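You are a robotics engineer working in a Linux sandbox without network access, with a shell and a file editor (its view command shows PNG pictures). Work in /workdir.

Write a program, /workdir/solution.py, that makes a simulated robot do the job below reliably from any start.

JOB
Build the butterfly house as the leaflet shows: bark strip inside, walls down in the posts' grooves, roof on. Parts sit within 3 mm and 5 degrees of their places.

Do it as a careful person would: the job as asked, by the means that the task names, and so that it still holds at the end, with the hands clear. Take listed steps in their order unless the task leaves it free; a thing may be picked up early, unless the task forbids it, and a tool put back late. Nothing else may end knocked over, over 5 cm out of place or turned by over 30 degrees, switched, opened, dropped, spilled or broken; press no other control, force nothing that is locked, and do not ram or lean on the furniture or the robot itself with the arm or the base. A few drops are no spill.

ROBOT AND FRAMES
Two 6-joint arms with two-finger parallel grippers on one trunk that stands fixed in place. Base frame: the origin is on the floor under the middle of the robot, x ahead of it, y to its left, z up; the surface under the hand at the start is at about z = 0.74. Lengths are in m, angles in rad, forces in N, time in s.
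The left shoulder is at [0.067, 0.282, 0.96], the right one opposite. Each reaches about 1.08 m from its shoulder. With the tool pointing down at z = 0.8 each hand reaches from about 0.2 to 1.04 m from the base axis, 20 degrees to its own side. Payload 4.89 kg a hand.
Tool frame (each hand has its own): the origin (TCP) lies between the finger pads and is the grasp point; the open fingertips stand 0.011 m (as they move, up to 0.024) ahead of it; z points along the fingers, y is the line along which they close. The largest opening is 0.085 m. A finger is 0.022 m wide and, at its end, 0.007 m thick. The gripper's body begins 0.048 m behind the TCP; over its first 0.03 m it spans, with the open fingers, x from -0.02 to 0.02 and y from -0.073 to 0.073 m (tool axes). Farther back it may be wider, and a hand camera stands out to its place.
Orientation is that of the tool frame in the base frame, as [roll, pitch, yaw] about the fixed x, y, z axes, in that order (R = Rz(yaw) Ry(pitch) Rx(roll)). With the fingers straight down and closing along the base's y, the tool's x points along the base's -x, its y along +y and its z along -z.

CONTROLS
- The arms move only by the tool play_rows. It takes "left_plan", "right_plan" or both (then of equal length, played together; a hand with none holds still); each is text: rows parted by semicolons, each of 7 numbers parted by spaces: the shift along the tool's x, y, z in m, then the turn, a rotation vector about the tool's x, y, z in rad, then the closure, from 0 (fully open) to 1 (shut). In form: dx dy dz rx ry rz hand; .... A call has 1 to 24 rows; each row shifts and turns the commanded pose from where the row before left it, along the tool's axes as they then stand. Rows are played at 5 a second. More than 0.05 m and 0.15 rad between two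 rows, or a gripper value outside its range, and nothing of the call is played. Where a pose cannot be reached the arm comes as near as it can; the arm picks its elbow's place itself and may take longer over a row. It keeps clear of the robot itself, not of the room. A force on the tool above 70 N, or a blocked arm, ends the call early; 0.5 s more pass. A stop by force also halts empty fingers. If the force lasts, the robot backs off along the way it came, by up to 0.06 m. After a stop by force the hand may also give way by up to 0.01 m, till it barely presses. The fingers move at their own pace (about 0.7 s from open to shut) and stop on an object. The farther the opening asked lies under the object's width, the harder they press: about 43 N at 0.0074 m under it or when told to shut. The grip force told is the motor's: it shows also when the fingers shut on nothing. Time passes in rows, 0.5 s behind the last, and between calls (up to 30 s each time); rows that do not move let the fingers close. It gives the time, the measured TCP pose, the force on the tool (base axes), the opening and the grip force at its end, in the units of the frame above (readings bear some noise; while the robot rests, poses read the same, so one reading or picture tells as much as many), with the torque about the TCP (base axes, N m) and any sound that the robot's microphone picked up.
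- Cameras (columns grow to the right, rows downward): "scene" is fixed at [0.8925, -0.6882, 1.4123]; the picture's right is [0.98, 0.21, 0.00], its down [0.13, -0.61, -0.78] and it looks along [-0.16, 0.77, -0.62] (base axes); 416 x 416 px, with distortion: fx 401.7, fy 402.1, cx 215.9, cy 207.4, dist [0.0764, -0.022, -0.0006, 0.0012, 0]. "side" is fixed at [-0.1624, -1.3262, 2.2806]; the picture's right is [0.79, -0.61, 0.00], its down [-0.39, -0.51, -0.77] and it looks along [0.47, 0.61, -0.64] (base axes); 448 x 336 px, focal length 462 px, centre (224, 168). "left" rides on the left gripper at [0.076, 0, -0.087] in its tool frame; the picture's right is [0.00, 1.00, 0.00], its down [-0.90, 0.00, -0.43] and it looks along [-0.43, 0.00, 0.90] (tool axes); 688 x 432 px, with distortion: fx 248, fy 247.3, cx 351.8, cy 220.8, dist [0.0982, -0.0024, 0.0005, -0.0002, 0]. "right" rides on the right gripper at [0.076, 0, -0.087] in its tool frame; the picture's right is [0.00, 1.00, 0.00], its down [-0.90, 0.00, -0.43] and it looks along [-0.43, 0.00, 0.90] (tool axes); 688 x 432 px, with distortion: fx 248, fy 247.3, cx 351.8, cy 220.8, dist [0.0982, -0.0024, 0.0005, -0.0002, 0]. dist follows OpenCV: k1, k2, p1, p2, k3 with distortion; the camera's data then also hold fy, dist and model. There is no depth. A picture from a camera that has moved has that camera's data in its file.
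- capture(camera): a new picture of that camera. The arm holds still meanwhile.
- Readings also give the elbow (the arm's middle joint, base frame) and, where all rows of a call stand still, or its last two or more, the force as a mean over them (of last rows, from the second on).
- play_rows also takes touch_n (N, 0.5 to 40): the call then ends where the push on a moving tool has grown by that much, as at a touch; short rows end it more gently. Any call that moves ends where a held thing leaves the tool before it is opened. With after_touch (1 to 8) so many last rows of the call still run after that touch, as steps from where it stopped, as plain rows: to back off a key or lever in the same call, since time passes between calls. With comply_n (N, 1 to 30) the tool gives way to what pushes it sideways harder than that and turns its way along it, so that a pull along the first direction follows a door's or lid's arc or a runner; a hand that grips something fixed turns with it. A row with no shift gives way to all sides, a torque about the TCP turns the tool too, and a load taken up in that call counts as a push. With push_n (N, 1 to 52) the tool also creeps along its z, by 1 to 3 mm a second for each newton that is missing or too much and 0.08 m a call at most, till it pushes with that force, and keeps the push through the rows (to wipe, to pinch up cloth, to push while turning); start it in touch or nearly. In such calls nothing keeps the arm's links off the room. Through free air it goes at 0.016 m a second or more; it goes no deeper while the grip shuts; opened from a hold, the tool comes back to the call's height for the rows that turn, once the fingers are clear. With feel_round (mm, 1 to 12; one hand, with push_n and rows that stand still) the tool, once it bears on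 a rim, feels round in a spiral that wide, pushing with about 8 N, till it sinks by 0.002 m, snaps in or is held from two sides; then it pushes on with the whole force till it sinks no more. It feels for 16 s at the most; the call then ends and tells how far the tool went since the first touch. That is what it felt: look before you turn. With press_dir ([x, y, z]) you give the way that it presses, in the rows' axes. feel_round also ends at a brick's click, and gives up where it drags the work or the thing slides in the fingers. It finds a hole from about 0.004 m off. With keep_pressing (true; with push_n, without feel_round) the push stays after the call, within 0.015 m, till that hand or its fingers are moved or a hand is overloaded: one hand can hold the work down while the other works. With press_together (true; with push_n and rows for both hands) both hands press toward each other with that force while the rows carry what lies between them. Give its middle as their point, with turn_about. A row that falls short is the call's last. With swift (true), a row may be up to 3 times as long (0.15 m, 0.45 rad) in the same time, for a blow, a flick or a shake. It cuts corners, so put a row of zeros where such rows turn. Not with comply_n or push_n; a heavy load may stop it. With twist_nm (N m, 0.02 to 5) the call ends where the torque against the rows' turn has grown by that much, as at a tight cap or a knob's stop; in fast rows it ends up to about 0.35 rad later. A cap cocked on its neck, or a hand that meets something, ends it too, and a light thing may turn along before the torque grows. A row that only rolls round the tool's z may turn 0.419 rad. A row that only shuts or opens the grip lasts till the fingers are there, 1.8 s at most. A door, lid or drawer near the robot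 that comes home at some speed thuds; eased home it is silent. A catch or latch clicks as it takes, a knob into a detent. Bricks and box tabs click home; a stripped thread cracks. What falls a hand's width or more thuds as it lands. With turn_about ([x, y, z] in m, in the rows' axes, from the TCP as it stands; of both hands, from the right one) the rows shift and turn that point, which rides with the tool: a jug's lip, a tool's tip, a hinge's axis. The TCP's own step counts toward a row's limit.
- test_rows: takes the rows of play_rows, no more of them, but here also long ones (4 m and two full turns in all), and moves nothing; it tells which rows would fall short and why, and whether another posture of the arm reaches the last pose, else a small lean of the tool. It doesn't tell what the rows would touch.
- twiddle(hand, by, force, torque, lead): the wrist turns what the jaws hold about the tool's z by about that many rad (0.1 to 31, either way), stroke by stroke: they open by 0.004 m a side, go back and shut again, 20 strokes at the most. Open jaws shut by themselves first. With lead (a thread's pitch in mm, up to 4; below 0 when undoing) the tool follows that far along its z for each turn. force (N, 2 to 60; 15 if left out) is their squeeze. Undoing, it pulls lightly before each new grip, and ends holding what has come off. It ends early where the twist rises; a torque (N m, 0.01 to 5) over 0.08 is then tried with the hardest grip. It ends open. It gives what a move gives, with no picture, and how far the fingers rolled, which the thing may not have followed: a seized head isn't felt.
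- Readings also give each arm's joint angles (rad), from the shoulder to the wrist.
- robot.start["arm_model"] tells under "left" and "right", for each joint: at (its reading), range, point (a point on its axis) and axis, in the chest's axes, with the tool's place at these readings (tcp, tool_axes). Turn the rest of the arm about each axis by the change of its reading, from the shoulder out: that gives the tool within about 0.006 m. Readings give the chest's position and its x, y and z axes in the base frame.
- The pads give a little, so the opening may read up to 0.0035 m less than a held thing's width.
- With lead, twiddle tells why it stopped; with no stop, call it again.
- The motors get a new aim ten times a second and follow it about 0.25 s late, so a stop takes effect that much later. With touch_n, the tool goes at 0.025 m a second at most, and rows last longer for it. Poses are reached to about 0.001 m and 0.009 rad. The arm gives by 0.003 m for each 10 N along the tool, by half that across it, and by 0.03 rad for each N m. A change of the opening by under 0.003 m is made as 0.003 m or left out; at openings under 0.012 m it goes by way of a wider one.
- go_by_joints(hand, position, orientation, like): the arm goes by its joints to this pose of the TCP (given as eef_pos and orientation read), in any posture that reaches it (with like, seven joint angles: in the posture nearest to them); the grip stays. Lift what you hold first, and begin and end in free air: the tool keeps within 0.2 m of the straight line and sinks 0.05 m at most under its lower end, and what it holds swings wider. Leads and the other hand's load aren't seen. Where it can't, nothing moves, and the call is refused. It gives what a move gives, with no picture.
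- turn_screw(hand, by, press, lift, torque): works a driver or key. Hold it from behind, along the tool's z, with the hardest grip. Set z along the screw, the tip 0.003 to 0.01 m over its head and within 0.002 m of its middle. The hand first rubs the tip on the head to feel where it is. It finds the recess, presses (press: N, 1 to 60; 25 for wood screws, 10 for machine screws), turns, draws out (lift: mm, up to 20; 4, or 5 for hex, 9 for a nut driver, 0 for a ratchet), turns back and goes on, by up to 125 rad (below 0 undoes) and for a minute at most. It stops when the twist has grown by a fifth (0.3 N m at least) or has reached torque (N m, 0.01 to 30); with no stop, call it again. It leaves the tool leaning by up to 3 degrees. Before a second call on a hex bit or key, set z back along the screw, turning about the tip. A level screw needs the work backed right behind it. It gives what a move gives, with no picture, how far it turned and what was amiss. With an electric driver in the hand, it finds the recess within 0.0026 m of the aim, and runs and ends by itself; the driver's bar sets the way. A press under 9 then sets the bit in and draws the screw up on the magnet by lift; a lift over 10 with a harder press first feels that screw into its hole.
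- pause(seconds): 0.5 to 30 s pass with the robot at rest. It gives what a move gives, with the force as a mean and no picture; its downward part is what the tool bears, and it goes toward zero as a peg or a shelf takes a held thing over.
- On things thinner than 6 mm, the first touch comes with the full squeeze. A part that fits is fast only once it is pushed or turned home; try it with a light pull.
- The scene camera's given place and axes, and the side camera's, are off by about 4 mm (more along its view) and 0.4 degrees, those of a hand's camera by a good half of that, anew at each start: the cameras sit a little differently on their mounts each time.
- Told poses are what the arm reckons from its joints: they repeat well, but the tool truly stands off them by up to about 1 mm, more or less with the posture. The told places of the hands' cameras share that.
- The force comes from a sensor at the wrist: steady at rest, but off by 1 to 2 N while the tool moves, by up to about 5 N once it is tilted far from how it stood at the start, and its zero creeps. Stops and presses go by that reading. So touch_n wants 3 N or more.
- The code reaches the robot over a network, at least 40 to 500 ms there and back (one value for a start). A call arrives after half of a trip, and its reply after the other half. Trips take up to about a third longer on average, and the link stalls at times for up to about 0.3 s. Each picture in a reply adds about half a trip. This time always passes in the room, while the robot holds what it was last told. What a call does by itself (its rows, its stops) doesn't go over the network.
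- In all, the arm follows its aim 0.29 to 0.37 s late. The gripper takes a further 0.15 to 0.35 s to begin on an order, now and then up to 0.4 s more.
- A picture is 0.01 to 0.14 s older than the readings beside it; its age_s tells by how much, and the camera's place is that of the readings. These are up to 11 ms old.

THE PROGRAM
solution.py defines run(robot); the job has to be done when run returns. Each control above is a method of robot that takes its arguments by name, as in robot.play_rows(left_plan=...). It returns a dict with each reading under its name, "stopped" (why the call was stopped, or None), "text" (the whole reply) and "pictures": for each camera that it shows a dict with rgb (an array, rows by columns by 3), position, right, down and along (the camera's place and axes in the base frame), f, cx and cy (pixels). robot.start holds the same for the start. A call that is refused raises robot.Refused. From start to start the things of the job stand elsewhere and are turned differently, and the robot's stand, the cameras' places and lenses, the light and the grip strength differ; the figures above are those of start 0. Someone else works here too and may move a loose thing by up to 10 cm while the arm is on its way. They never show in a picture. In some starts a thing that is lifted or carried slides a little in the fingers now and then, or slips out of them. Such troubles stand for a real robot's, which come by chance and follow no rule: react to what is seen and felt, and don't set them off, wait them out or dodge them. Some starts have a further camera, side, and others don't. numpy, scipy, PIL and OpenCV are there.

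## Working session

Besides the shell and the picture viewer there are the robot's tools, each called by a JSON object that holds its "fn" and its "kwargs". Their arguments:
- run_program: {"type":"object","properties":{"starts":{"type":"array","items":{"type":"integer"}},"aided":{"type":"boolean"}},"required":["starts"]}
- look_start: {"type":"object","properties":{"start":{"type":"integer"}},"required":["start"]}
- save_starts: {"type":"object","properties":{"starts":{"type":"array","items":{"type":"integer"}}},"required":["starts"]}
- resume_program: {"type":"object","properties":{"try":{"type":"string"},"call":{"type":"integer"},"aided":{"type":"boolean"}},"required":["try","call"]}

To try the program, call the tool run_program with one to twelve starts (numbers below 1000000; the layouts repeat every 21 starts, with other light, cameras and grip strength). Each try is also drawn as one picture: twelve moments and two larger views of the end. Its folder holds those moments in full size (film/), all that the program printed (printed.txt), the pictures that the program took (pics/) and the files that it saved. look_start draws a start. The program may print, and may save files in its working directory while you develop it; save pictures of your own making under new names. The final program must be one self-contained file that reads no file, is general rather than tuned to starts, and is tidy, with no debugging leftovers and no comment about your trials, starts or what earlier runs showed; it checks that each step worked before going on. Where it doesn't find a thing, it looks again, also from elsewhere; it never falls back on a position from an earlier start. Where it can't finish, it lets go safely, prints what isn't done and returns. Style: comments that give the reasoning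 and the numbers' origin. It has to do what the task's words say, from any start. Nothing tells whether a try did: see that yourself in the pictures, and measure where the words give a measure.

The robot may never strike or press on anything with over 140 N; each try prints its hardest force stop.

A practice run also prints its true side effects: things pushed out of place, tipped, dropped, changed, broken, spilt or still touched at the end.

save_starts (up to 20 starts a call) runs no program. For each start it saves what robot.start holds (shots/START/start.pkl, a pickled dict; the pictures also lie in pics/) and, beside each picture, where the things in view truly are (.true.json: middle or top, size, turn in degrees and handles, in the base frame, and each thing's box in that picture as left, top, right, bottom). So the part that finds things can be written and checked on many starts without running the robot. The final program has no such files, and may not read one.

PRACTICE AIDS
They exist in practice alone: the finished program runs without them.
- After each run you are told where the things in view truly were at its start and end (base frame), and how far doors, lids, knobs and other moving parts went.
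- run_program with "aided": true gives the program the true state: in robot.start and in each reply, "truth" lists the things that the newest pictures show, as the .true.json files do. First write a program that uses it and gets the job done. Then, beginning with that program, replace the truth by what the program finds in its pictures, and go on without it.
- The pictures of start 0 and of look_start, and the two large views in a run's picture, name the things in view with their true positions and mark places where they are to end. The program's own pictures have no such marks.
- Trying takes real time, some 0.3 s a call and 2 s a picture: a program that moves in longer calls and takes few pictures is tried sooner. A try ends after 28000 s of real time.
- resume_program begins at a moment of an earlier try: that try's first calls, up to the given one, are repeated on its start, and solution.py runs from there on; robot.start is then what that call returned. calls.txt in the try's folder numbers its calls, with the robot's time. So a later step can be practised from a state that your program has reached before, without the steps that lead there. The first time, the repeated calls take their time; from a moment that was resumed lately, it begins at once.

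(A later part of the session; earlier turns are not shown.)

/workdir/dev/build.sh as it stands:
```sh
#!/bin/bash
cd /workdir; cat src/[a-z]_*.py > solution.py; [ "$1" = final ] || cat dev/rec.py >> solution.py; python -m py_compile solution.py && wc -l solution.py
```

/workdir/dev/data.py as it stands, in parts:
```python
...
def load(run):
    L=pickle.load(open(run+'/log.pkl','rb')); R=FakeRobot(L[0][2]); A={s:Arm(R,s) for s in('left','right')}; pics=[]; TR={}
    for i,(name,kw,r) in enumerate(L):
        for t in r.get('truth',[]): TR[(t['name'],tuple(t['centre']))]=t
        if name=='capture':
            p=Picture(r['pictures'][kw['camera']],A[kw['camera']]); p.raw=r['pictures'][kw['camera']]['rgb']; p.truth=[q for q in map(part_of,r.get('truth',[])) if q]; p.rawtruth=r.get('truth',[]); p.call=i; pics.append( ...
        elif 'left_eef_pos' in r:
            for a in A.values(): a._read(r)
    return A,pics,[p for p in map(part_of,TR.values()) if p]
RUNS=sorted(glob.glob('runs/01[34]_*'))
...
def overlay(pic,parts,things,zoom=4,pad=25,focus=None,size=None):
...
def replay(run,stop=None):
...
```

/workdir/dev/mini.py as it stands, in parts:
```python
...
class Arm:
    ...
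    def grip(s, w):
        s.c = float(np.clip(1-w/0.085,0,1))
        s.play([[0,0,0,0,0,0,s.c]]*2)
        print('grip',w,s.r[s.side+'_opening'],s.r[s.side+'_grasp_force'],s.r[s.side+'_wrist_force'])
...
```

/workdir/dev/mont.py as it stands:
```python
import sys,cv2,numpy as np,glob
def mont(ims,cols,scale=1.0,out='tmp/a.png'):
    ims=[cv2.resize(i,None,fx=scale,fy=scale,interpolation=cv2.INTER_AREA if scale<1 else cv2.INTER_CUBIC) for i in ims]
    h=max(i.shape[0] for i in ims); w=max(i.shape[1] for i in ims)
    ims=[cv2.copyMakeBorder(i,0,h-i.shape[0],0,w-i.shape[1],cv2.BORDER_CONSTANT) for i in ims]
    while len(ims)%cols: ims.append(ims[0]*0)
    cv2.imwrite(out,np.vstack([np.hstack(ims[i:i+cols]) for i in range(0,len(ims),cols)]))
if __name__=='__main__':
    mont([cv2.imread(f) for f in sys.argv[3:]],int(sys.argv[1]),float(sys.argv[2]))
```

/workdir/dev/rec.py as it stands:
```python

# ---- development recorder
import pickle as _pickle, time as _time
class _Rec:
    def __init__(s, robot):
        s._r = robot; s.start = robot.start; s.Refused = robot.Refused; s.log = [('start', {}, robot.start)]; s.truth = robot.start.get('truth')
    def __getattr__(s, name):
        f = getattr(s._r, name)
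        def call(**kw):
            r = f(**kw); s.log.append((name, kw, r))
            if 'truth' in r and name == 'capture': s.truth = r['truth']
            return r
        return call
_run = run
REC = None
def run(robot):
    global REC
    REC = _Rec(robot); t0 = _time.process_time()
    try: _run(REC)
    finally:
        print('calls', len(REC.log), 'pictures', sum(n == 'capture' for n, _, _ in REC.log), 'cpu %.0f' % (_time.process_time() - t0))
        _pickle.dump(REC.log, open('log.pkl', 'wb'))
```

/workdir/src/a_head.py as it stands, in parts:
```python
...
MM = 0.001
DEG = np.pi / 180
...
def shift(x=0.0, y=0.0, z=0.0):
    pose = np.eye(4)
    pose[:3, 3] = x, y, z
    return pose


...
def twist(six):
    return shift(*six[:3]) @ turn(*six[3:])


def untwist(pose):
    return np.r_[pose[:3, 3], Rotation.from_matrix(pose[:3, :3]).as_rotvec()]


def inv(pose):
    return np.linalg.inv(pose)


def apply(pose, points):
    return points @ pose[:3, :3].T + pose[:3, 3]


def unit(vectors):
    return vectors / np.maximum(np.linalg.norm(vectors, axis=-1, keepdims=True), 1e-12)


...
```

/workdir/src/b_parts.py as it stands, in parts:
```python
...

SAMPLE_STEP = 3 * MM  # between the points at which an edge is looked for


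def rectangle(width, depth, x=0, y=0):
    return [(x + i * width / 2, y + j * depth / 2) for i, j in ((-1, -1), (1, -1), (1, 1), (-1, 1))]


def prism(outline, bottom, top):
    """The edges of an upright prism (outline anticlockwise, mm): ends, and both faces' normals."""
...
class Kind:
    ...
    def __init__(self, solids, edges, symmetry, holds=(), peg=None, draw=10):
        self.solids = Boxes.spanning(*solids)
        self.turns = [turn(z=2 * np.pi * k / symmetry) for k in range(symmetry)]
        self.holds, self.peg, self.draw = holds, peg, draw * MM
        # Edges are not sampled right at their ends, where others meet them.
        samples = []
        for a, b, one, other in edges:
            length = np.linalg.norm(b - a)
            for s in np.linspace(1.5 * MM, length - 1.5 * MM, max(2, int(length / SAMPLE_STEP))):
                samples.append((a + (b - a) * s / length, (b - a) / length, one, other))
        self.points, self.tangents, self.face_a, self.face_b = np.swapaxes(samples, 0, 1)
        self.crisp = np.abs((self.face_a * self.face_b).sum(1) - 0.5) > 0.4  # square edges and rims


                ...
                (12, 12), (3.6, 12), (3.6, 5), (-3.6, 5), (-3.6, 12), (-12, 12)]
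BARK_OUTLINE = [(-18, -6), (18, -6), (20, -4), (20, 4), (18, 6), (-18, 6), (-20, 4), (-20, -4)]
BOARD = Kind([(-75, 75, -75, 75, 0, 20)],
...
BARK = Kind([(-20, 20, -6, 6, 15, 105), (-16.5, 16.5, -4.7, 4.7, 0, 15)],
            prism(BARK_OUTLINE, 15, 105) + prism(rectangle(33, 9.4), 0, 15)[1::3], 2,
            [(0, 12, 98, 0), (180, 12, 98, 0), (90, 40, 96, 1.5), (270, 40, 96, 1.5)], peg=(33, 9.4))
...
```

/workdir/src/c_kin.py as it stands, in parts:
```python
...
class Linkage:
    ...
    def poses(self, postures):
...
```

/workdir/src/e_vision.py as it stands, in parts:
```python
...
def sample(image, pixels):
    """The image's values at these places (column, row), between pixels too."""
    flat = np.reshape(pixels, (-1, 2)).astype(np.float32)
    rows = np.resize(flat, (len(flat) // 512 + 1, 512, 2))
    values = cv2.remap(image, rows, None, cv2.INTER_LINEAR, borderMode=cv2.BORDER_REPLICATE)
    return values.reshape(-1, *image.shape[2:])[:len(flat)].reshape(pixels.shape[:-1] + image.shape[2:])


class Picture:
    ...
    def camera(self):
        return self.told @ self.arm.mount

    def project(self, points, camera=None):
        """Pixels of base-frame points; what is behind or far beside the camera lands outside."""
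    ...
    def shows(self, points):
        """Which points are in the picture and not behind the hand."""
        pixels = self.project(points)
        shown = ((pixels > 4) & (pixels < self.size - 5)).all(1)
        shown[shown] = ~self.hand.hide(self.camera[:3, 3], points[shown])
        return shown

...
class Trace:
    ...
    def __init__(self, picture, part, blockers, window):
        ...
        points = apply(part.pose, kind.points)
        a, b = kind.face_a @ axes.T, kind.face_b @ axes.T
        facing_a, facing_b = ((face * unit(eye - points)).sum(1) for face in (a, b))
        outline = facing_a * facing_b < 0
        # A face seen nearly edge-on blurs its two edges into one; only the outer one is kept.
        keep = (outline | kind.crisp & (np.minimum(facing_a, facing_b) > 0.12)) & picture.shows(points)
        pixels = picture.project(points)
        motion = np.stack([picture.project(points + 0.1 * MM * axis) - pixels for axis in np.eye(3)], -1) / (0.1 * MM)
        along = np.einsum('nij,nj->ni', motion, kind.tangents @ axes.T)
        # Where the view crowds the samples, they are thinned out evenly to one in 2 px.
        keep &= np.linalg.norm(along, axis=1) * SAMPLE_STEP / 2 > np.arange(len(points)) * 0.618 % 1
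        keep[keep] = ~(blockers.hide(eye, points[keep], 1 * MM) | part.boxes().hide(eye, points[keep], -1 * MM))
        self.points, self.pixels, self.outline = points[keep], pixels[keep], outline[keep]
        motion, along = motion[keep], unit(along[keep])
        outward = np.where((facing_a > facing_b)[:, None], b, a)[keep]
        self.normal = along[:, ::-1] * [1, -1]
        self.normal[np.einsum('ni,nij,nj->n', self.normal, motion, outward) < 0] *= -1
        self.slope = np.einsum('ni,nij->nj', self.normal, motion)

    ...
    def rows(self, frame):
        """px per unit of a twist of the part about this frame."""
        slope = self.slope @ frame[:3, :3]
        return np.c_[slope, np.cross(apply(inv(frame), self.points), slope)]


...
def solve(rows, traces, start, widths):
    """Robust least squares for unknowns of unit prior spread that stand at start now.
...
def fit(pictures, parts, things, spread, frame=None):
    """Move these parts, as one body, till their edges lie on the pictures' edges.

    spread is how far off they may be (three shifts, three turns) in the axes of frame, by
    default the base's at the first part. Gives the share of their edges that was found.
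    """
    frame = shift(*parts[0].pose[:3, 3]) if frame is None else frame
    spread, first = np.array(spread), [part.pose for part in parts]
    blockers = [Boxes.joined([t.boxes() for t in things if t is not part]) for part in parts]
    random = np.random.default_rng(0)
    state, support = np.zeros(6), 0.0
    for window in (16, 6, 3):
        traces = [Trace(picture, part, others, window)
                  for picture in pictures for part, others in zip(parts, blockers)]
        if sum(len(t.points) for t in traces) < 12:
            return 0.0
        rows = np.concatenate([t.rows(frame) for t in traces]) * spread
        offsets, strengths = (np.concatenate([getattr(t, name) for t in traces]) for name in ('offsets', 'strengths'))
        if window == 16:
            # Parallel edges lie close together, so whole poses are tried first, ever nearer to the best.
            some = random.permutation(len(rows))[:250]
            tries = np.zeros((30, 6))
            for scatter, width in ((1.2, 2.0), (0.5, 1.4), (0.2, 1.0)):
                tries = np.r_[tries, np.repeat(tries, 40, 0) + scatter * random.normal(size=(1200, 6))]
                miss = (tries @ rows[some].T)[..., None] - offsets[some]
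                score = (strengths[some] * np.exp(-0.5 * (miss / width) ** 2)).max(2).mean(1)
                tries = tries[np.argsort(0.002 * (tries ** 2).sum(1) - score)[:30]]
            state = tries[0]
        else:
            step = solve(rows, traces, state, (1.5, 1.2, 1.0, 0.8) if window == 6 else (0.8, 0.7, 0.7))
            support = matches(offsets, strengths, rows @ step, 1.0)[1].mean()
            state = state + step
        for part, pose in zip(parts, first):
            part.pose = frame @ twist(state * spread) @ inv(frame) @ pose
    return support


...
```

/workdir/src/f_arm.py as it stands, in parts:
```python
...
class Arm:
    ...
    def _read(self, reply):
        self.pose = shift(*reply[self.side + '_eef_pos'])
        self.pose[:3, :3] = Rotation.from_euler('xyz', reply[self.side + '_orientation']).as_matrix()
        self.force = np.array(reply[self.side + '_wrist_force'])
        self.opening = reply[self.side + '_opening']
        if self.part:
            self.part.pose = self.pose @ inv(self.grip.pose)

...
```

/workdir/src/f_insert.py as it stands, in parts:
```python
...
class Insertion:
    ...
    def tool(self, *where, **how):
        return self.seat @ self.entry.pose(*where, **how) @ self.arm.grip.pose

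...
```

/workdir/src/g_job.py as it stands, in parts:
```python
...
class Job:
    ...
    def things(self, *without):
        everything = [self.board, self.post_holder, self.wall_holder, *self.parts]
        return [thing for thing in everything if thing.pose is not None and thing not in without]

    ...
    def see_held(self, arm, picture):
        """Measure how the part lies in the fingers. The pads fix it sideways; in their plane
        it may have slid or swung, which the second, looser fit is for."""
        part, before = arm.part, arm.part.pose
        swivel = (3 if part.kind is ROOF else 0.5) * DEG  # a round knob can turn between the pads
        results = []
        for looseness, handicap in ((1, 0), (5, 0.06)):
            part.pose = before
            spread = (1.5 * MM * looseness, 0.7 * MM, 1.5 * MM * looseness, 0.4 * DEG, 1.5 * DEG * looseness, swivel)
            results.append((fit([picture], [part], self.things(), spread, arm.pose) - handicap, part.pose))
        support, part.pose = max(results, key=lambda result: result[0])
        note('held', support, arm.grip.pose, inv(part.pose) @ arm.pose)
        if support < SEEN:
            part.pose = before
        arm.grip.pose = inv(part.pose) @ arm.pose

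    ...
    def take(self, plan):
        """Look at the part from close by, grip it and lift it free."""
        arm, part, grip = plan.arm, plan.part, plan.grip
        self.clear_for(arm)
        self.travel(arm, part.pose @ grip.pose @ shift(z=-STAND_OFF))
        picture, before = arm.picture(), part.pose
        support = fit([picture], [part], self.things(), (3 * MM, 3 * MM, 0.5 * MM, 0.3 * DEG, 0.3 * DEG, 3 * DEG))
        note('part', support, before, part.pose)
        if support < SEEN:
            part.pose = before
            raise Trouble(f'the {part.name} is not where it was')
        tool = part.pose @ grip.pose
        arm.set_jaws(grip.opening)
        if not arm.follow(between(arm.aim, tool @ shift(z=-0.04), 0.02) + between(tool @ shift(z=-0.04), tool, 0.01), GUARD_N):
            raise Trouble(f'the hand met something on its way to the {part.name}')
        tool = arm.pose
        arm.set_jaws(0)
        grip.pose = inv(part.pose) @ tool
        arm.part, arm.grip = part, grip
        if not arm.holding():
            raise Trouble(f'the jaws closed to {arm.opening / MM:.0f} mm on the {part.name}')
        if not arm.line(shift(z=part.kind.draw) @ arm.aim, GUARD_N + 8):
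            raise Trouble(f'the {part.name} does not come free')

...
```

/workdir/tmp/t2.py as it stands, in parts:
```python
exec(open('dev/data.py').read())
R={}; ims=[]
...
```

View /workdir/tmp/a.png

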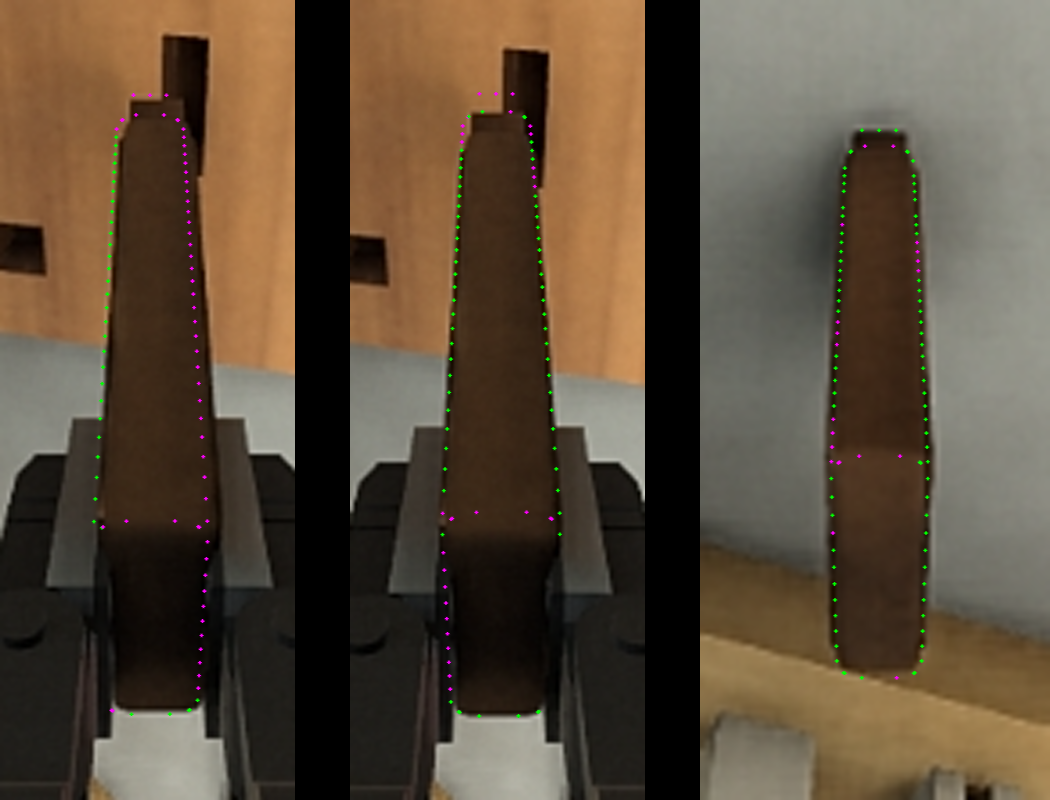

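```bash
cd /workdir; cat > tmp/t.py <<'E'
exec(open('dev/data.py').read())
job,pics=replay('runs/015_start8',36)
p=pics[-1]; b=job.bark; b.pose=p.poses[b]
for p in pics[-2:]:
    b.pose=p.poses[b]
    for z in (18,30,50,70,90,100):
        out=[]
        for s in (1,-1):
            x=18 if (inv(b.pose)@p.camera)[0,3]>0 else -18
            ys=np.arange(3,9,0.05)*s
            px=p.project(apply(b.pose,np.c_[np.full(len(ys),x),ys,np.full(len(ys),z)]*MM))
            c=sample(p.rgb,px); g=np.linalg.norm(c[10:]-c[:-10],axis=1); out.append(ys[5+g.argmax()])
        print(p.call,z,np.round(out,2),'w %.2f'%(out[0]-out[1]),'mm/px %.2f'%(6/np.linalg.norm(px[-1]-px[0])))
E
python tmp/t.py
```

```text
bark strip left cost 0.0 w 12 slant 15 [1. 1.]; part 0.62 [-0.0 0.5 -0.2 0.1 -0.2 -1.3]; held 0.55 [-4.0 -1.0 3.0 -0.0 0.5 -0.1]; house 0.71 [0.8 0.4 -0.5 0.0 0.0 -0.0]; 
end 36 StopIteration(36)
29 18 [ 6.2  -5.85] w 12.05 mm/px 0.89
29 30 [ 6.8  -6.45] w 13.25 mm/px 0.85
29 50 [ 7.2  -7.05] w 14.25 mm/px 0.79
29 70 [ 6.7  -7.25] w 13.95 mm/px 0.73
29 90 [ 6.7 -6.6] w 13.30 mm/px 0.67
29 100 [ 7.05 -6.85] w 13.90 mm/px 0.64
35 18 [ 7.25 -4.85] w 12.10 mm/px 0.65
35 30 [ 8.7  -5.25] w 13.95 mm/px 0.61
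35 50 [ 7.8 -5.3] w 13.10 mm/px 0.55
35 70 [ 7.9 -5.7] w 13.60 mm/px 0.49
35 90 [ 7.75 -5.75] w 13.50 mm/px 0.43
35 100 [ 7.6  -5.85] w 13.45 mm/px 0.39
```

```bash
cd /workdir; cat > tmp/t.py <<'E'
exec(open('dev/data.py').read())
c=[]
for run in RUNS+['runs/015_start8']:
    A,pics,P=load(run)
    for p in pics:
        for b in p.truth:
            if b.kind is BARK and p.shows(apply(b.pose,b.kind.points)).mean()>0.9:
                e=apply(inv(b.pose),p.camera[:3,3]); c.append((np.linalg.norm(e-[0,0,.05]),abs(unit(e-[0,0,.05])),p,b))
c.sort(key=lambda t:t[0]-0.2*t[1][1])
ims=[]
for d,u,p,b in c[:6]:
    print(d,u); px=p.project(apply(b.pose,b.kind.points)); lo=np.maximum(px.min(0)-8,0).astype(int); hi=(px.max(0)+8).astype(int); z=520/max(hi-lo)
    im=cv2.resize(p.raw[lo[1]:hi[1],lo[0]:hi[0],::-1],None,fx=z,fy=z,interpolation=cv2.INTER_CUBIC); ims.append((255*(im/255)**0.6).astype(np.uint8))
mont(ims,3)
E
python tmp/t.py
```

```text
0.2558404385549713 [0.16 0.56 0.81]
0.2892318965812728 [0.1  0.64 0.76]
0.2955579638581916 [0.06 0.67 0.74]
0.3243451710755071 [0.05 0.74 0.67]
0.3316128616323559 [0.13 0.74 0.66]
0.1938188329342635 [0.8  0.01 0.59]
```

View /workdir/tmp/a.png

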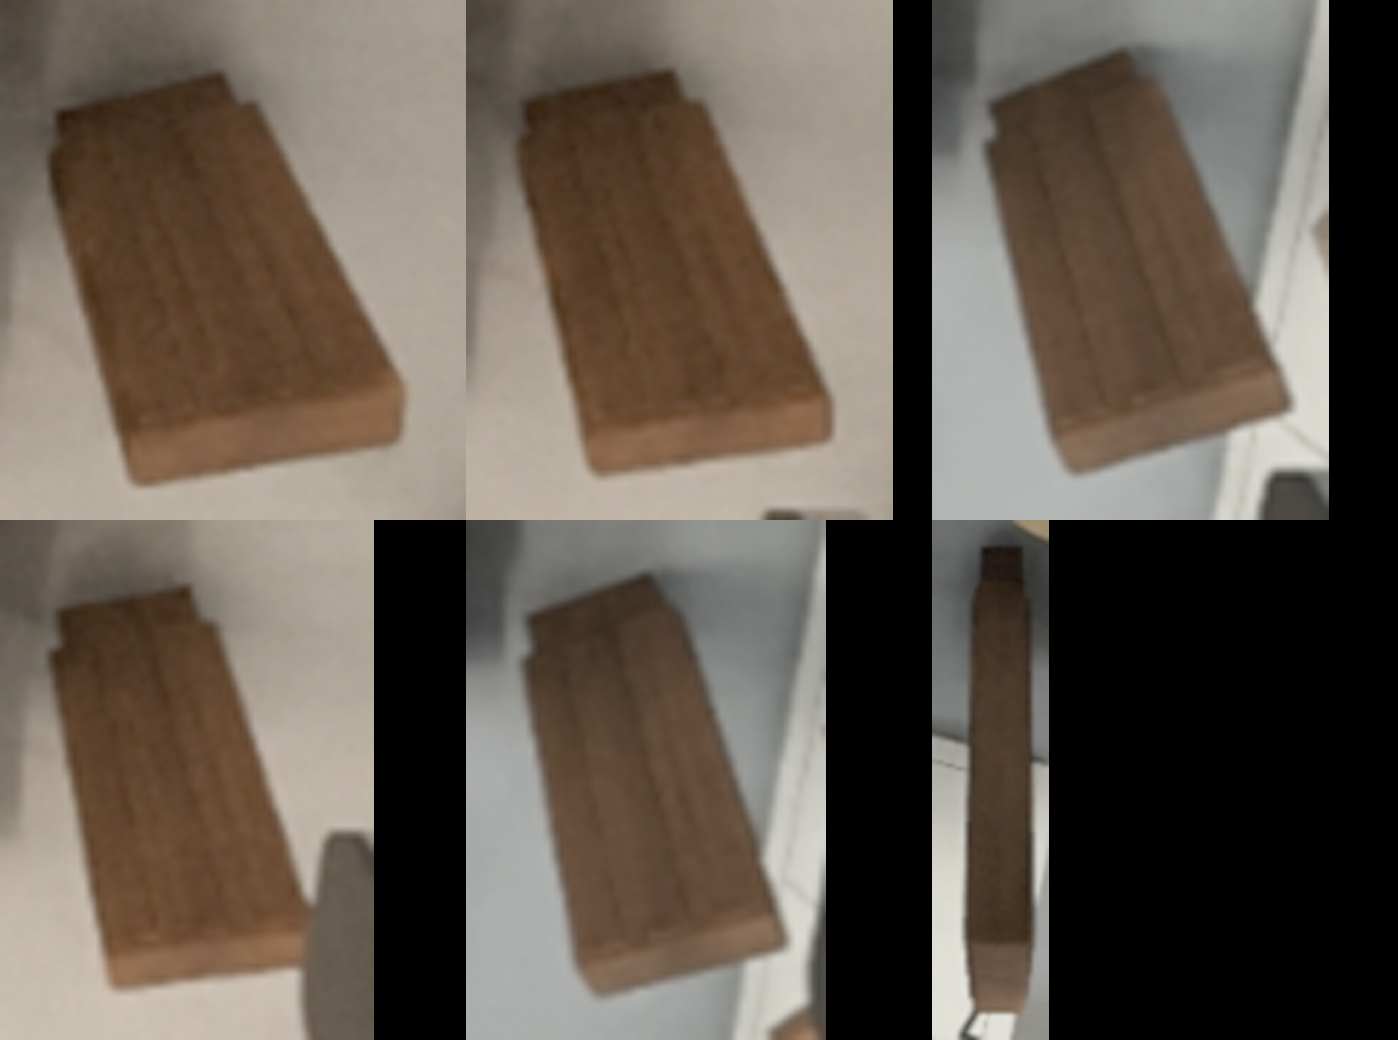

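```bash
cd /workdir; python - <<'E'
import re
def sub(f,a,b):
    s=open(f).read(); assert s.count(a)==1,(f,a,s.count(a)); open(f,'w').write(s.replace(a,b))
f='src/b_parts.py'
sub(f,"SAMPLE_STEP = 3 * MM  # between the points at which an edge is looked for\n\n\n","")
sub(f,'''        # Edges are not sampled right at their ends, where others meet them.
        samples = []
        for a, b, one, other in edges:
            length = np.linalg.norm(b - a)
            for s in np.linspace(1.5 * MM, length - 1.5 * MM, max(2, int(length / SAMPLE_STEP))):
                samples.append((a + (b - a) * s / length, (b - a) / length, one, other))
        self.points, self.tangents, self.face_a, self.face_b = np.swapaxes(samples, 0, 1)
''','''        # Short edges get the denser samples: they alone fix a slim part along its length.
        # None lies right at an end, where other edges meet it.
        samples = []
        for a, b, one, other in edges:
            length = np.linalg.norm(b - a)
            count = round(2.2 * np.sqrt(length / MM))
            for s in np.linspace(1.2 * MM, length - 1.2 * MM, count):
                samples.append((a + (b - a) * s / length, (b - a) / count, one, other))
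        self.points, self.steps, self.face_a, self.face_b = np.swapaxes(samples, 0, 1)
''')
sub(f,"BARK_OUTLINE = [(-18, -6), (18, -6), (20, -4), (20, 4), (18, 6), (-18, 6), (-20, 4), (-20, -4)]",
"BARK_RIDGES = [(-14, -7), (14, -7), (20, -5.7), (20, 5.7), (14, 7), (-14, 7), (-20, 5.7), (-20, -5.7)]")
sub(f,"            prism(BARK_OUTLINE, 15, 105) + prism(rectangle(33, 9.4), 0, 15)[1::3], 2,",
"""            prism(BARK_RIDGES, 20, 102)[2::3] + prism(rectangle(40, 11.6), 15, 105)[::3]
            + prism(rectangle(33, 9.4), 0, 15)[1::3], 2,""")
f='src/e_vision.py'
sub(f,"motion, kind.tangents @ axes.T)","motion, kind.steps @ axes.T)")
sub(f,"np.linalg.norm(along, axis=1) * SAMPLE_STEP / 2 >","np.linalg.norm(along, axis=1) / 2 >")
sub(f,'''    default the base's at the first part. Gives the share of their edges that was found.
''','''    default the base's at the first part. Gives the share of their edges that was found.
    A seventh unknown swells the outline, else blur that widens it would pass for nearness.
''')
sub(f,"state, support = np.zeros(6), 0.0","state, support = np.zeros(7), 0.0")
sub(f,'''        rows = np.concatenate([t.rows(frame) for t in traces]) * spread
''','''        rows = np.concatenate([np.c_[t.rows(frame) * spread, 0.4 * t.outline] for t in traces])
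''')
sub(f,"tries = np.zeros((30, 6))","tries = np.zeros((30, 7))")
sub(f,"random.normal(size=(1200, 6))","random.normal(size=(1200, 7))")
sub(f,'''            step = solve(rows, traces, state, (1.5''','''            state[6] = 0
            step = solve(rows, traces, state, (1.5''')
sub(f,"twist(state * spread) @ inv(frame)","twist(state[:6] * spread) @ inv(frame)")
f='src/g_job.py'
sub(f,'''        grip.pose = inv(part.pose) @ tool
''','''        # The pads centre and square the part; only in their own plane it stays as it stood.
        grip.pose = grip.pose @ twist(untwist(inv(part.pose @ grip.pose) @ tool) * [1, 0, 1, 0, 1, 0])
''')
sub(f,'''spread = (1.5 * MM * looseness, 0.7 * MM, 1.5 * MM * looseness, 0.4 * DEG, 1.5 * DEG * looseness, swivel)''',
'''spread = (0.7 * MM * looseness, 0.7 * MM, 0.7 * MM * looseness, 0.4 * DEG, 0.5 * DEG * looseness, swivel)''')
sub(f,"((1, 0), (5, 0.06))","((1, 0), (8, 0.06))")
E
cat > tmp/t.py <<'E'
exec(open('dev/data.py').read())
job,pics=replay('runs/015_start8',36)
b=job.bark; arm=job.arms[0]
p=pics[-1]
b.pose=p.poses[b]
ims=[overlay(p,[b],job.things(),size=800)]
b.pose=p.tool@inv(job.arms[0].grip.pose); print(apply(b.pose,np.array([0,0,0.0525]))*1000)
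ims.append(overlay(p,[b],job.things(),size=800))
fit([p],[b],job.things(),(6*MM,.7*MM,6*MM,.4*DEG,4*DEG,.5*DEG),p.tool); print(apply(b.pose,np.array([0,0,0.0525]))*1000)
ims.append(overlay(p,[b],job.things(),size=800))
mont(ims,3)
E
python tmp/t.py
```

```text
bark strip left cost 0.0 w 12 slant 15 [1. 1.]; part 0.76 [-0.0 0.1 -0.2 0.2 -0.2 -1.0]; held 0.66 [0.0 -0.5 -0.7 -0.0 0.7 0.3]; house 0.73 [-0.1 0.5 0.3 0.0 0.0 0.0]; 
end 36 StopIteration(36)
[758.3  -24.65 842.37]
[758.22 -24.73 842.42]
```

View /workdir/tmp/a.png

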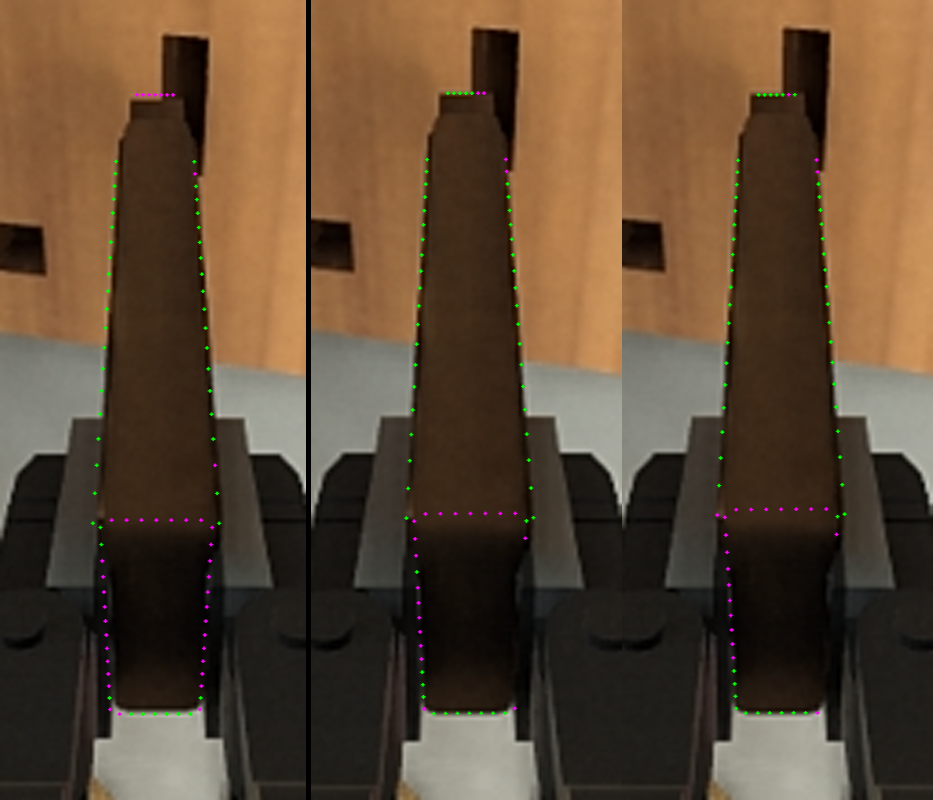

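```bash
cd /workdir; dev/build.sh
```

```text
1314 solution.py
```

{"fn": "run_program", "kwargs": {"starts": [8], "aided": true}}

```text
start 8: the program ran to its end; ended at 209 s after 89 calls; force stops 0; side effects: none; picture: runs/016_start8/film.png
truly, at the start (base frame, m): cedar floor board middle [0.769, -0.032, 0.75], turned 77.0 degrees; grooved post middle [0.915, 0.354, 0.822], turned 106.0 degrees; grooved post middle [0.93, 0.301, 0.822], turned -164.0 degrees; grooved post middle [0.945, 0.248, 0.822], turned 106.0 degrees; grooved post middle [0.96, 0.195, 0.822], turned 16.0 degrees; bark strip middle [0.839, 0.141, 0.792], turned -143.0 degrees; yellow wall panel middle [0.692, -0.246, 0.807], turned -85.0 degrees; green wall panel middle [0.703, -0.365, 0.807], turned -85.0 degrees; green wall panel middle [0.802, -0.236, 0.807], turned -85.0 degrees; blue wall panel middle [0.812, -0.356, 0.807], turned -85.0 degrees; red roof middle [0.738, 0.299, 0.778], turned -107.0 degrees; wall holder middle [0.752, -0.301, 0.755], turned -85.0 degrees; leaflet middle [1.096, -0.173, 0.873], turned -84.0 degrees
truly, at the end (base frame, m): cedar floor board middle [0.761, -0.025, 0.75], turned 76.0 degrees; grooved post middle [0.707, -0.058, 0.812], turned -14.0 degrees; grooved post middle [0.715, 0.024, 0.772], turned -8.0 degrees; grooved post middle [0.945, 0.248, 0.822], turned 106.0 degrees; grooved post middle [0.96, 0.195, 0.822], turned 16.0 degrees; bark strip middle [0.761, -0.024, 0.797], turned -104.0 degrees; yellow wall panel middle [0.692, -0.246, 0.807], turned -85.0 degrees; green wall panel middle [0.703, -0.365, 0.807], turned -85.0 degrees; green wall panel middle [0.802, -0.236, 0.807], turned -85.0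 degrees; blue wall panel middle [0.812, -0.356, 0.807], turned -85.0 degrees; red roof middle [0.738, 0.299, 0.778], turned -107.0 degrees; post holder middle [0.946, 0.243, 0.755], turned -74.0 degrees

bark strip left cost 0.0 w 12 slant 15 [1. 1.]; part 0.78 [-0.4 0.1 -0.3 -0.2 -0.2 -0.2]; held 0.67 [0.4 -0.4 -0.3 -0.1 0.6 0.3]; house 0.73 [-0.2 0.5 0.4 0.0 0.0 0.0]; touch 1 h 4.6 F 0.6; slide 0 h 5.6 F [ 1.  -1.3  3. ]; again 0.00; held 0.50 [-0.1 0.2 0.1 -0.0 0.0 -0.0]; house 0.72 [1.0 0.1 0.1 0.0 0.0 0.0]; touch 1 h 4.5 F -0.8; slide 0 h 5.3 F [ 0.9 -0.4  4. ]; again 0.00; held 0.50 [-0.2 -0.1 0.0 0.0 0.0 -0.0]; house 0.73 [1.0 1.0 0.1 0.0 0.0 0.0]; touch 1 h 4.1 F 0.0; slide 1 h -2.7 F [0.1 0.1 1.4]; again 0.00; held 0.57 [-4.8 -0.0 -4.2 -0.2 -2.8 0.1]; house 0.62 [4.5 1.9 -0.2 0.0 0.0 -0.1]; touch 1 h 0.1 F 0.5; slide 0 h 0.3 F [ 1.3 -0.8  1.8]; again 0.00; held 0.62 [-0.8 -0.0 -2.5 0.1 7.0 0.0]; house 0.68 [-0.0 0.7 0.1 0.0 0.0 -0.1]; touch 1 h -3.0 F 0.3; slide 1 h -9.5 F [0.6 0.2 0.6]; home 1 -1.1 F [0.  0.9 1.9]; house 0.63 [1.2 2.6 0.0 0.0 0.0 -0.0]; seated 0.65 [0.0 -0.1 -1.6 -0.1 0.3 -0.3]; 
post 1 left cost 0.0 w 24 slant 10 [-1. -1.]; part 0.62 [-0.0 0.4 -0.0 -0.1 -0.0 0.1]; held 0.63 [0.7 0.5 0.3 0.0 -0.0 0.0]; house 0.71 [-0.2 -0.1 -0.2 0.0 0.0 -0.0]; touch 1 h -1.8 F 0.5; slide 1 h -8.4 F [0.1 0.1 0.7]; home 1 0.3 F [0.6 1.1 1.5]; house 0.61 [-2.7 3.0 0.7 0.0 0.0 -0.2]; seated 0.49 [-0.0 -0.1 -0.9 -0.0 -0.1 -0.0]; 
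post 2 left cost 0.0 w 24 slant 15 [-1. -1.]; part 0.67 [0.6 0.0 0.0 0.0 0.1 0.6]; Not finished: the left hand was stopped on its way
calls 90 pictures 21 cpu 10
```

```bash
cd /workdir; cat > dev/show.py <<'E'
import sys
exec(open('dev/data.py').read())
run=glob.glob('runs/%s*'%sys.argv[1])[0]; a,b=int(sys.argv[2]),int(sys.argv[3])
L=pickle.load(open(run+'/log.pkl','rb')); key=sys.argv[4] if len(sys.argv)>4 else 'zzz'
last=None
for i in range(1,min(b+1,len(L))):
    n,kw,r=L[i]
    if n=='capture':
        if i<a: continue
        s=kw['camera']; T=shift(*last[s+'_eef_pos']); T[:3,:3]=Rotation.from_euler('xyz',last[s+'_orientation']).as_matrix()
        c=[t for t in r.get('truth',[]) if key in t['name']]; c.sort(key=lambda t:np.linalg.norm(t['centre']-T[:3,3]))
        print(i,'cap',s,*[(t['centre'],t['yaw'],t.get('tilt'),np.round(apply(inv(T),np.array(t['centre']))*1000,1).tolist()) for t in c[:1]])
    else:
        last=r
        if i<a: continue
        s='left' if 'left_plan' in kw or kw.get('hand')=='left' else 'right'
        print(i,'%.0f'%r['t'],s[0],r[s+'_eef_pos'],r[s+'_wrist_force'],r[s+'_opening'],kw.get('touch_n') or '',len(kw.get(s+'_plan','').split(';')),(r['stopped'] or '').replace('stopped in ','').replace(' hand)',')').replace('the force on the tool changed by as much as was asked; the commanded pose now lies on the row\'s line, as far along as the tool got','touch')[:150],r.get('sound') or '')
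E
python dev/show.py 016 29 66 bark;  python dev/show.py 016 67 90 post; python - <<'E'
import pickle
L=pickle.load(open('/workdir/runs/016_start8/log.pkl','rb')); print(L[-1][2]['text']); print(L[-1][2].keys())
E
```

```text
29 82 l [0.8266, 0.1316, 0.9004] [0.8, 0.0, 1.4] 0.0851  23  
30 cap left ([0.839, 0.141, 0.792], -143.0, 0, [13.2, -0.7, 108.7])
31 84 l [0.8266, 0.1319, 0.9007] [1.1, 0.2, 1.4] 0.0216  2  
32 88 l [0.8386, 0.1416, 0.838] [1.1, -0.5, 1.8] 0.0216 12 7  
33 90 l [0.8386, 0.1416, 0.8379] [0.9, -0.1, 1.4] 0.012  2  
34 91 l [0.8386, 0.1416, 0.8477] [-0.3, 0.0, 0.5] 0.012 20 2  
35 95 l [0.7495, -0.0197, 0.8879] [0.5, -0.6, 1.5] 0.012  16  
36 cap left ([0.759, -0.025, 0.844], -104.0, 14, [11.9, -0.4, 43.6])
37 98 l [0.752, -0.0243, 0.8631] [0.5, -0.6, 2.3] 0.012 12 3  
38 99 l [0.7519, -0.0243, 0.863] [0.5, -0.2, 2.9] 0.012 3.5 9 row 4 (left): touch 
39 102 l [0.7513, -0.0204, 0.8643] [1.0, -1.3, 3.0] 0.012 8 13 row 10 (left): touch 
40 103 l [0.7506, -0.0204, 0.8886] [0.6, -0.3, 1.0] 0.012  3  
41 cap left ([0.76, -0.026, 0.836], -103.0, 11, [13.8, 0.0, 51.9])
42 106 l [0.7517, -0.0229, 0.8628] [0.6, 0.2, 3.7] 0.012 12 3  
43 107 l [0.7516, -0.0229, 0.8628] [1.1, -0.4, 2.9] 0.012 3.5 9 row 4 (left): touch 
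44 110 l [0.7488, -0.0175, 0.8637] [0.9, -0.4, 4.0] 0.012 8 13 row 9 (left): touch 
45 111 l [0.7486, -0.0172, 0.8882] [1.1, 0.5, 0.4] 0.012  3  
46 cap left ([0.759, -0.023, 0.837], -103.0, 12, [13.2, -0.3, 50.9])
47 114 l [0.7507, -0.0219, 0.8629] [0.8, -0.4, 3.2] 0.012 12 3  
48 115 l [0.7508, -0.0216, 0.8626] [1.0, 0.0, 3.2] 0.012 3.5 9 row 4 (left): touch 
49 119 l [0.7666, -0.0263, 0.8564] [0.1, 0.1, 1.4] 0.012 8 13  
50 120 l [0.7663, -0.0265, 0.8892] [0.9, 0.9, 0.5] 0.012  3  
51 cap left ([0.766, -0.027, 0.836], -104.0, 3, [13.8, 0.3, 51.4])
52 123 l [0.7502, -0.013, 0.8677] [1.4, -0.2, 1.9] 0.012 12 3  
53 125 l [0.7503, -0.0133, 0.8634] [0.9, 0.5, 2.4] 0.012 3.5 9 row 7 (left): touch 
54 128 l [0.7517, -0.011, 0.8641] [1.3, -0.8, 1.8] 0.012 8 13 row 11 (left): touch 
55 129 l [0.7519, -0.0104, 0.8937] [1.1, -0.1, 0.2] 0.012  3  
56 cap left ([0.761, -0.013, 0.841], -103.0, 11, [14.1, -0.2, 51.7])
57 132 l [0.7485, -0.0116, 0.8704] [0.5, 0.0, 1.2] 0.012 12 3  
58 135 l [0.7486, -0.0118, 0.8628] [1.2, 0.0, 1.5] 0.012 3.5 9 row 9 (left): touch 
59 138 l [0.7659, -0.0177, 0.8573] [0.6, 0.2, 0.6] 0.012 8 13  
60 141 l [0.7659, -0.0177, 0.8507] [0.0, 0.9, 1.9] 0.012 6 9 row 9 (left): touch 
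61 142 l [0.7659, -0.0177, 0.8508] [0.0, 0.8, 1.4] 0.0216  2  
62 144 l [0.7632, -0.0288, 0.9142] [0.8, 1.2, 1.4] 0.0216  5  
63 146 l [0.7631, -0.0289, 0.9143] [1.0, 1.2, 1.7] 0.0851  2  
64 cap left ([0.764, -0.022, 0.797], -104.0, 0, [14.4, 0.6, 116.6])
65 153 l [0.9065, 0.3174, 0.9427] [1.1, -0.6, 1.5] 0.0851  24  
66 154 l [0.9129, 0.3652, 0.9468] [1.6, -0.7, 0.9] 0.0851  4  
67 cap left ([0.915, 0.354, 0.822], 106.0, 0, [10.7, -1.0, 124.9])
68 157 l [0.913, 0.3651, 0.9464] [1.8, -0.4, 0.6] 0.0344  2  
69 161 l [0.9156, 0.3541, 0.8814] [2.1, -0.1, 1.2] 0.0344 12 8  
70 162 l [0.9156, 0.3542, 0.8815] [2.5, 0.1, 1.4] 0.024  2  
71 164 l [0.9157, 0.3543, 0.9039] [1.4, -0.6, -0.2] 0.024 20 3  
72 170 l [0.71, -0.0449, 1.0351] [1.4, -0.1, 1.1] 0.024  24  
73 172 l [0.688, -0.068, 0.9161] [0.7, 0.1, 1.6] 0.024  7  
74 cap left ([0.697, -0.061, 0.858], -15.0, 12, [9.1, -0.7, 58.5])
75 175 l [0.6922, -0.0673, 0.8907] [0.9, 0.2, 1.1] 0.024 12 3  
76 177 l [0.6923, -0.0673, 0.8841] [0.4, 0.3, 1.6] 0.024 3.5 9 row 9 (left): touch 
77 181 l [0.7072, -0.0582, 0.8779] [0.1, 0.1, 0.7] 0.024 8 13  
78 184 l [0.7074, -0.0586, 0.8716] [0.6, 1.1, 1.5] 0.024 6 10 row 10 (left): touch 
79 185 l [0.7074, -0.0586, 0.8716] [1.2, 1.1, 0.6] 0.0339  2  
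80 187 l [0.7181, -0.061, 0.9352] [1.4, 0.1, -0.1] 0.0339  5  
81 189 l [0.7181, -0.061, 0.9351] [1.5, 0.4, -0.1] 0.0851  2  
82 cap left ([0.707, -0.058, 0.812], -14.0, 0, [10.2, -0.7, 123.2])
83 195 l [0.9267, 0.3179, 0.9449] [2.0, -1.1, 0.5] 0.0851  20  
84 cap left ([0.93, 0.301, 0.822], -164.0, 0, [15.3, -1.4, 123.2])
85 197 l [0.9267, 0.3177, 0.945] [1.3, -1.3, 0.3] 0.0344  2  
86 201 l [0.9305, 0.3011, 0.8819] [1.4, -1.1, 0.8] 0.0344 12 8  
87 203 l [0.9304, 0.3012, 0.882] [1.7, -1.6, 1.5] 0.024  2  
88 205 l [0.9303, 0.3009, 0.9044] [2.0, -0.7, -0.1] 0.024 20 3  
89 209 l [0.7392, 0.0688, 1.035] [1.4, -0.7, 0.8] 0.0  22 row 16 (left): the held thing left the tool; the commanded pose is now the measured one 
t: 208.8
left_eef_pos: [0.7392, 0.0688, 1.035]
left_orientation: [-3.039, 0.379, 2.834]
left_wrist_force: [1.4, -0.7, 0.8]
left_wrist_torque: [0.1, 0.22, 0.01]
left_opening: 0.0
left_grasp_force: 31.7
left_joint angles: [0.262, 0.469, 0.0, 1.405, 2.248, 1.45, -0.042]
left_elbow: [0.2441, 0.363, 1.339]
right_eef_pos: [0.4498, -0.5502, 1.0799]
right_orientation: [3.14, 0.003, 2.845]
right_wrist_force: [-0.8, 0.4, 0.1]
right_wrist_torque: [-0.06, -0.11, -0.02]
right_opening: 0.0851
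right_grasp_force: 0.0
right_joint angles: [-0.656, -0.239, 0.0, 1.941, 1.703, 1.567, -0.36]
right_elbow: [-0.016, -0.3529, 1.3731]
left joints allow a turn about the tool's z of: [2.967, -2.967]
chest position: [-0.0001, -0.0, 0.96]
chest axes: [[1.0, 0.0, 0.0], [0.0, 1.0, 0.0], [0.0, 0.0, 1.0]]
heard: thud
stopped in row 16 (left hand): the held thing left the tool; the commanded pose is now the measured one
dict_keys(['stopped', 'text', 't', 'left_eef_pos', 'left_orientation', 'left_wrist_force', 'left_wrist_torque', 'left_opening', 'left_grasp_force', 'left_joint angles', 'left_elbow', 'right_eef_pos', 'right_orientation', 'right_wrist_force', 'right_wrist_torque', 'right_opening', 'right_grasp_force', 'right_joint angles', 'right_elbow', "left joints allow a turn about the tool's z of", 'chest position', 'chest axes', 'heard', 'stopped in row 16 (left hand)', 'truth', 'pictures'])
```

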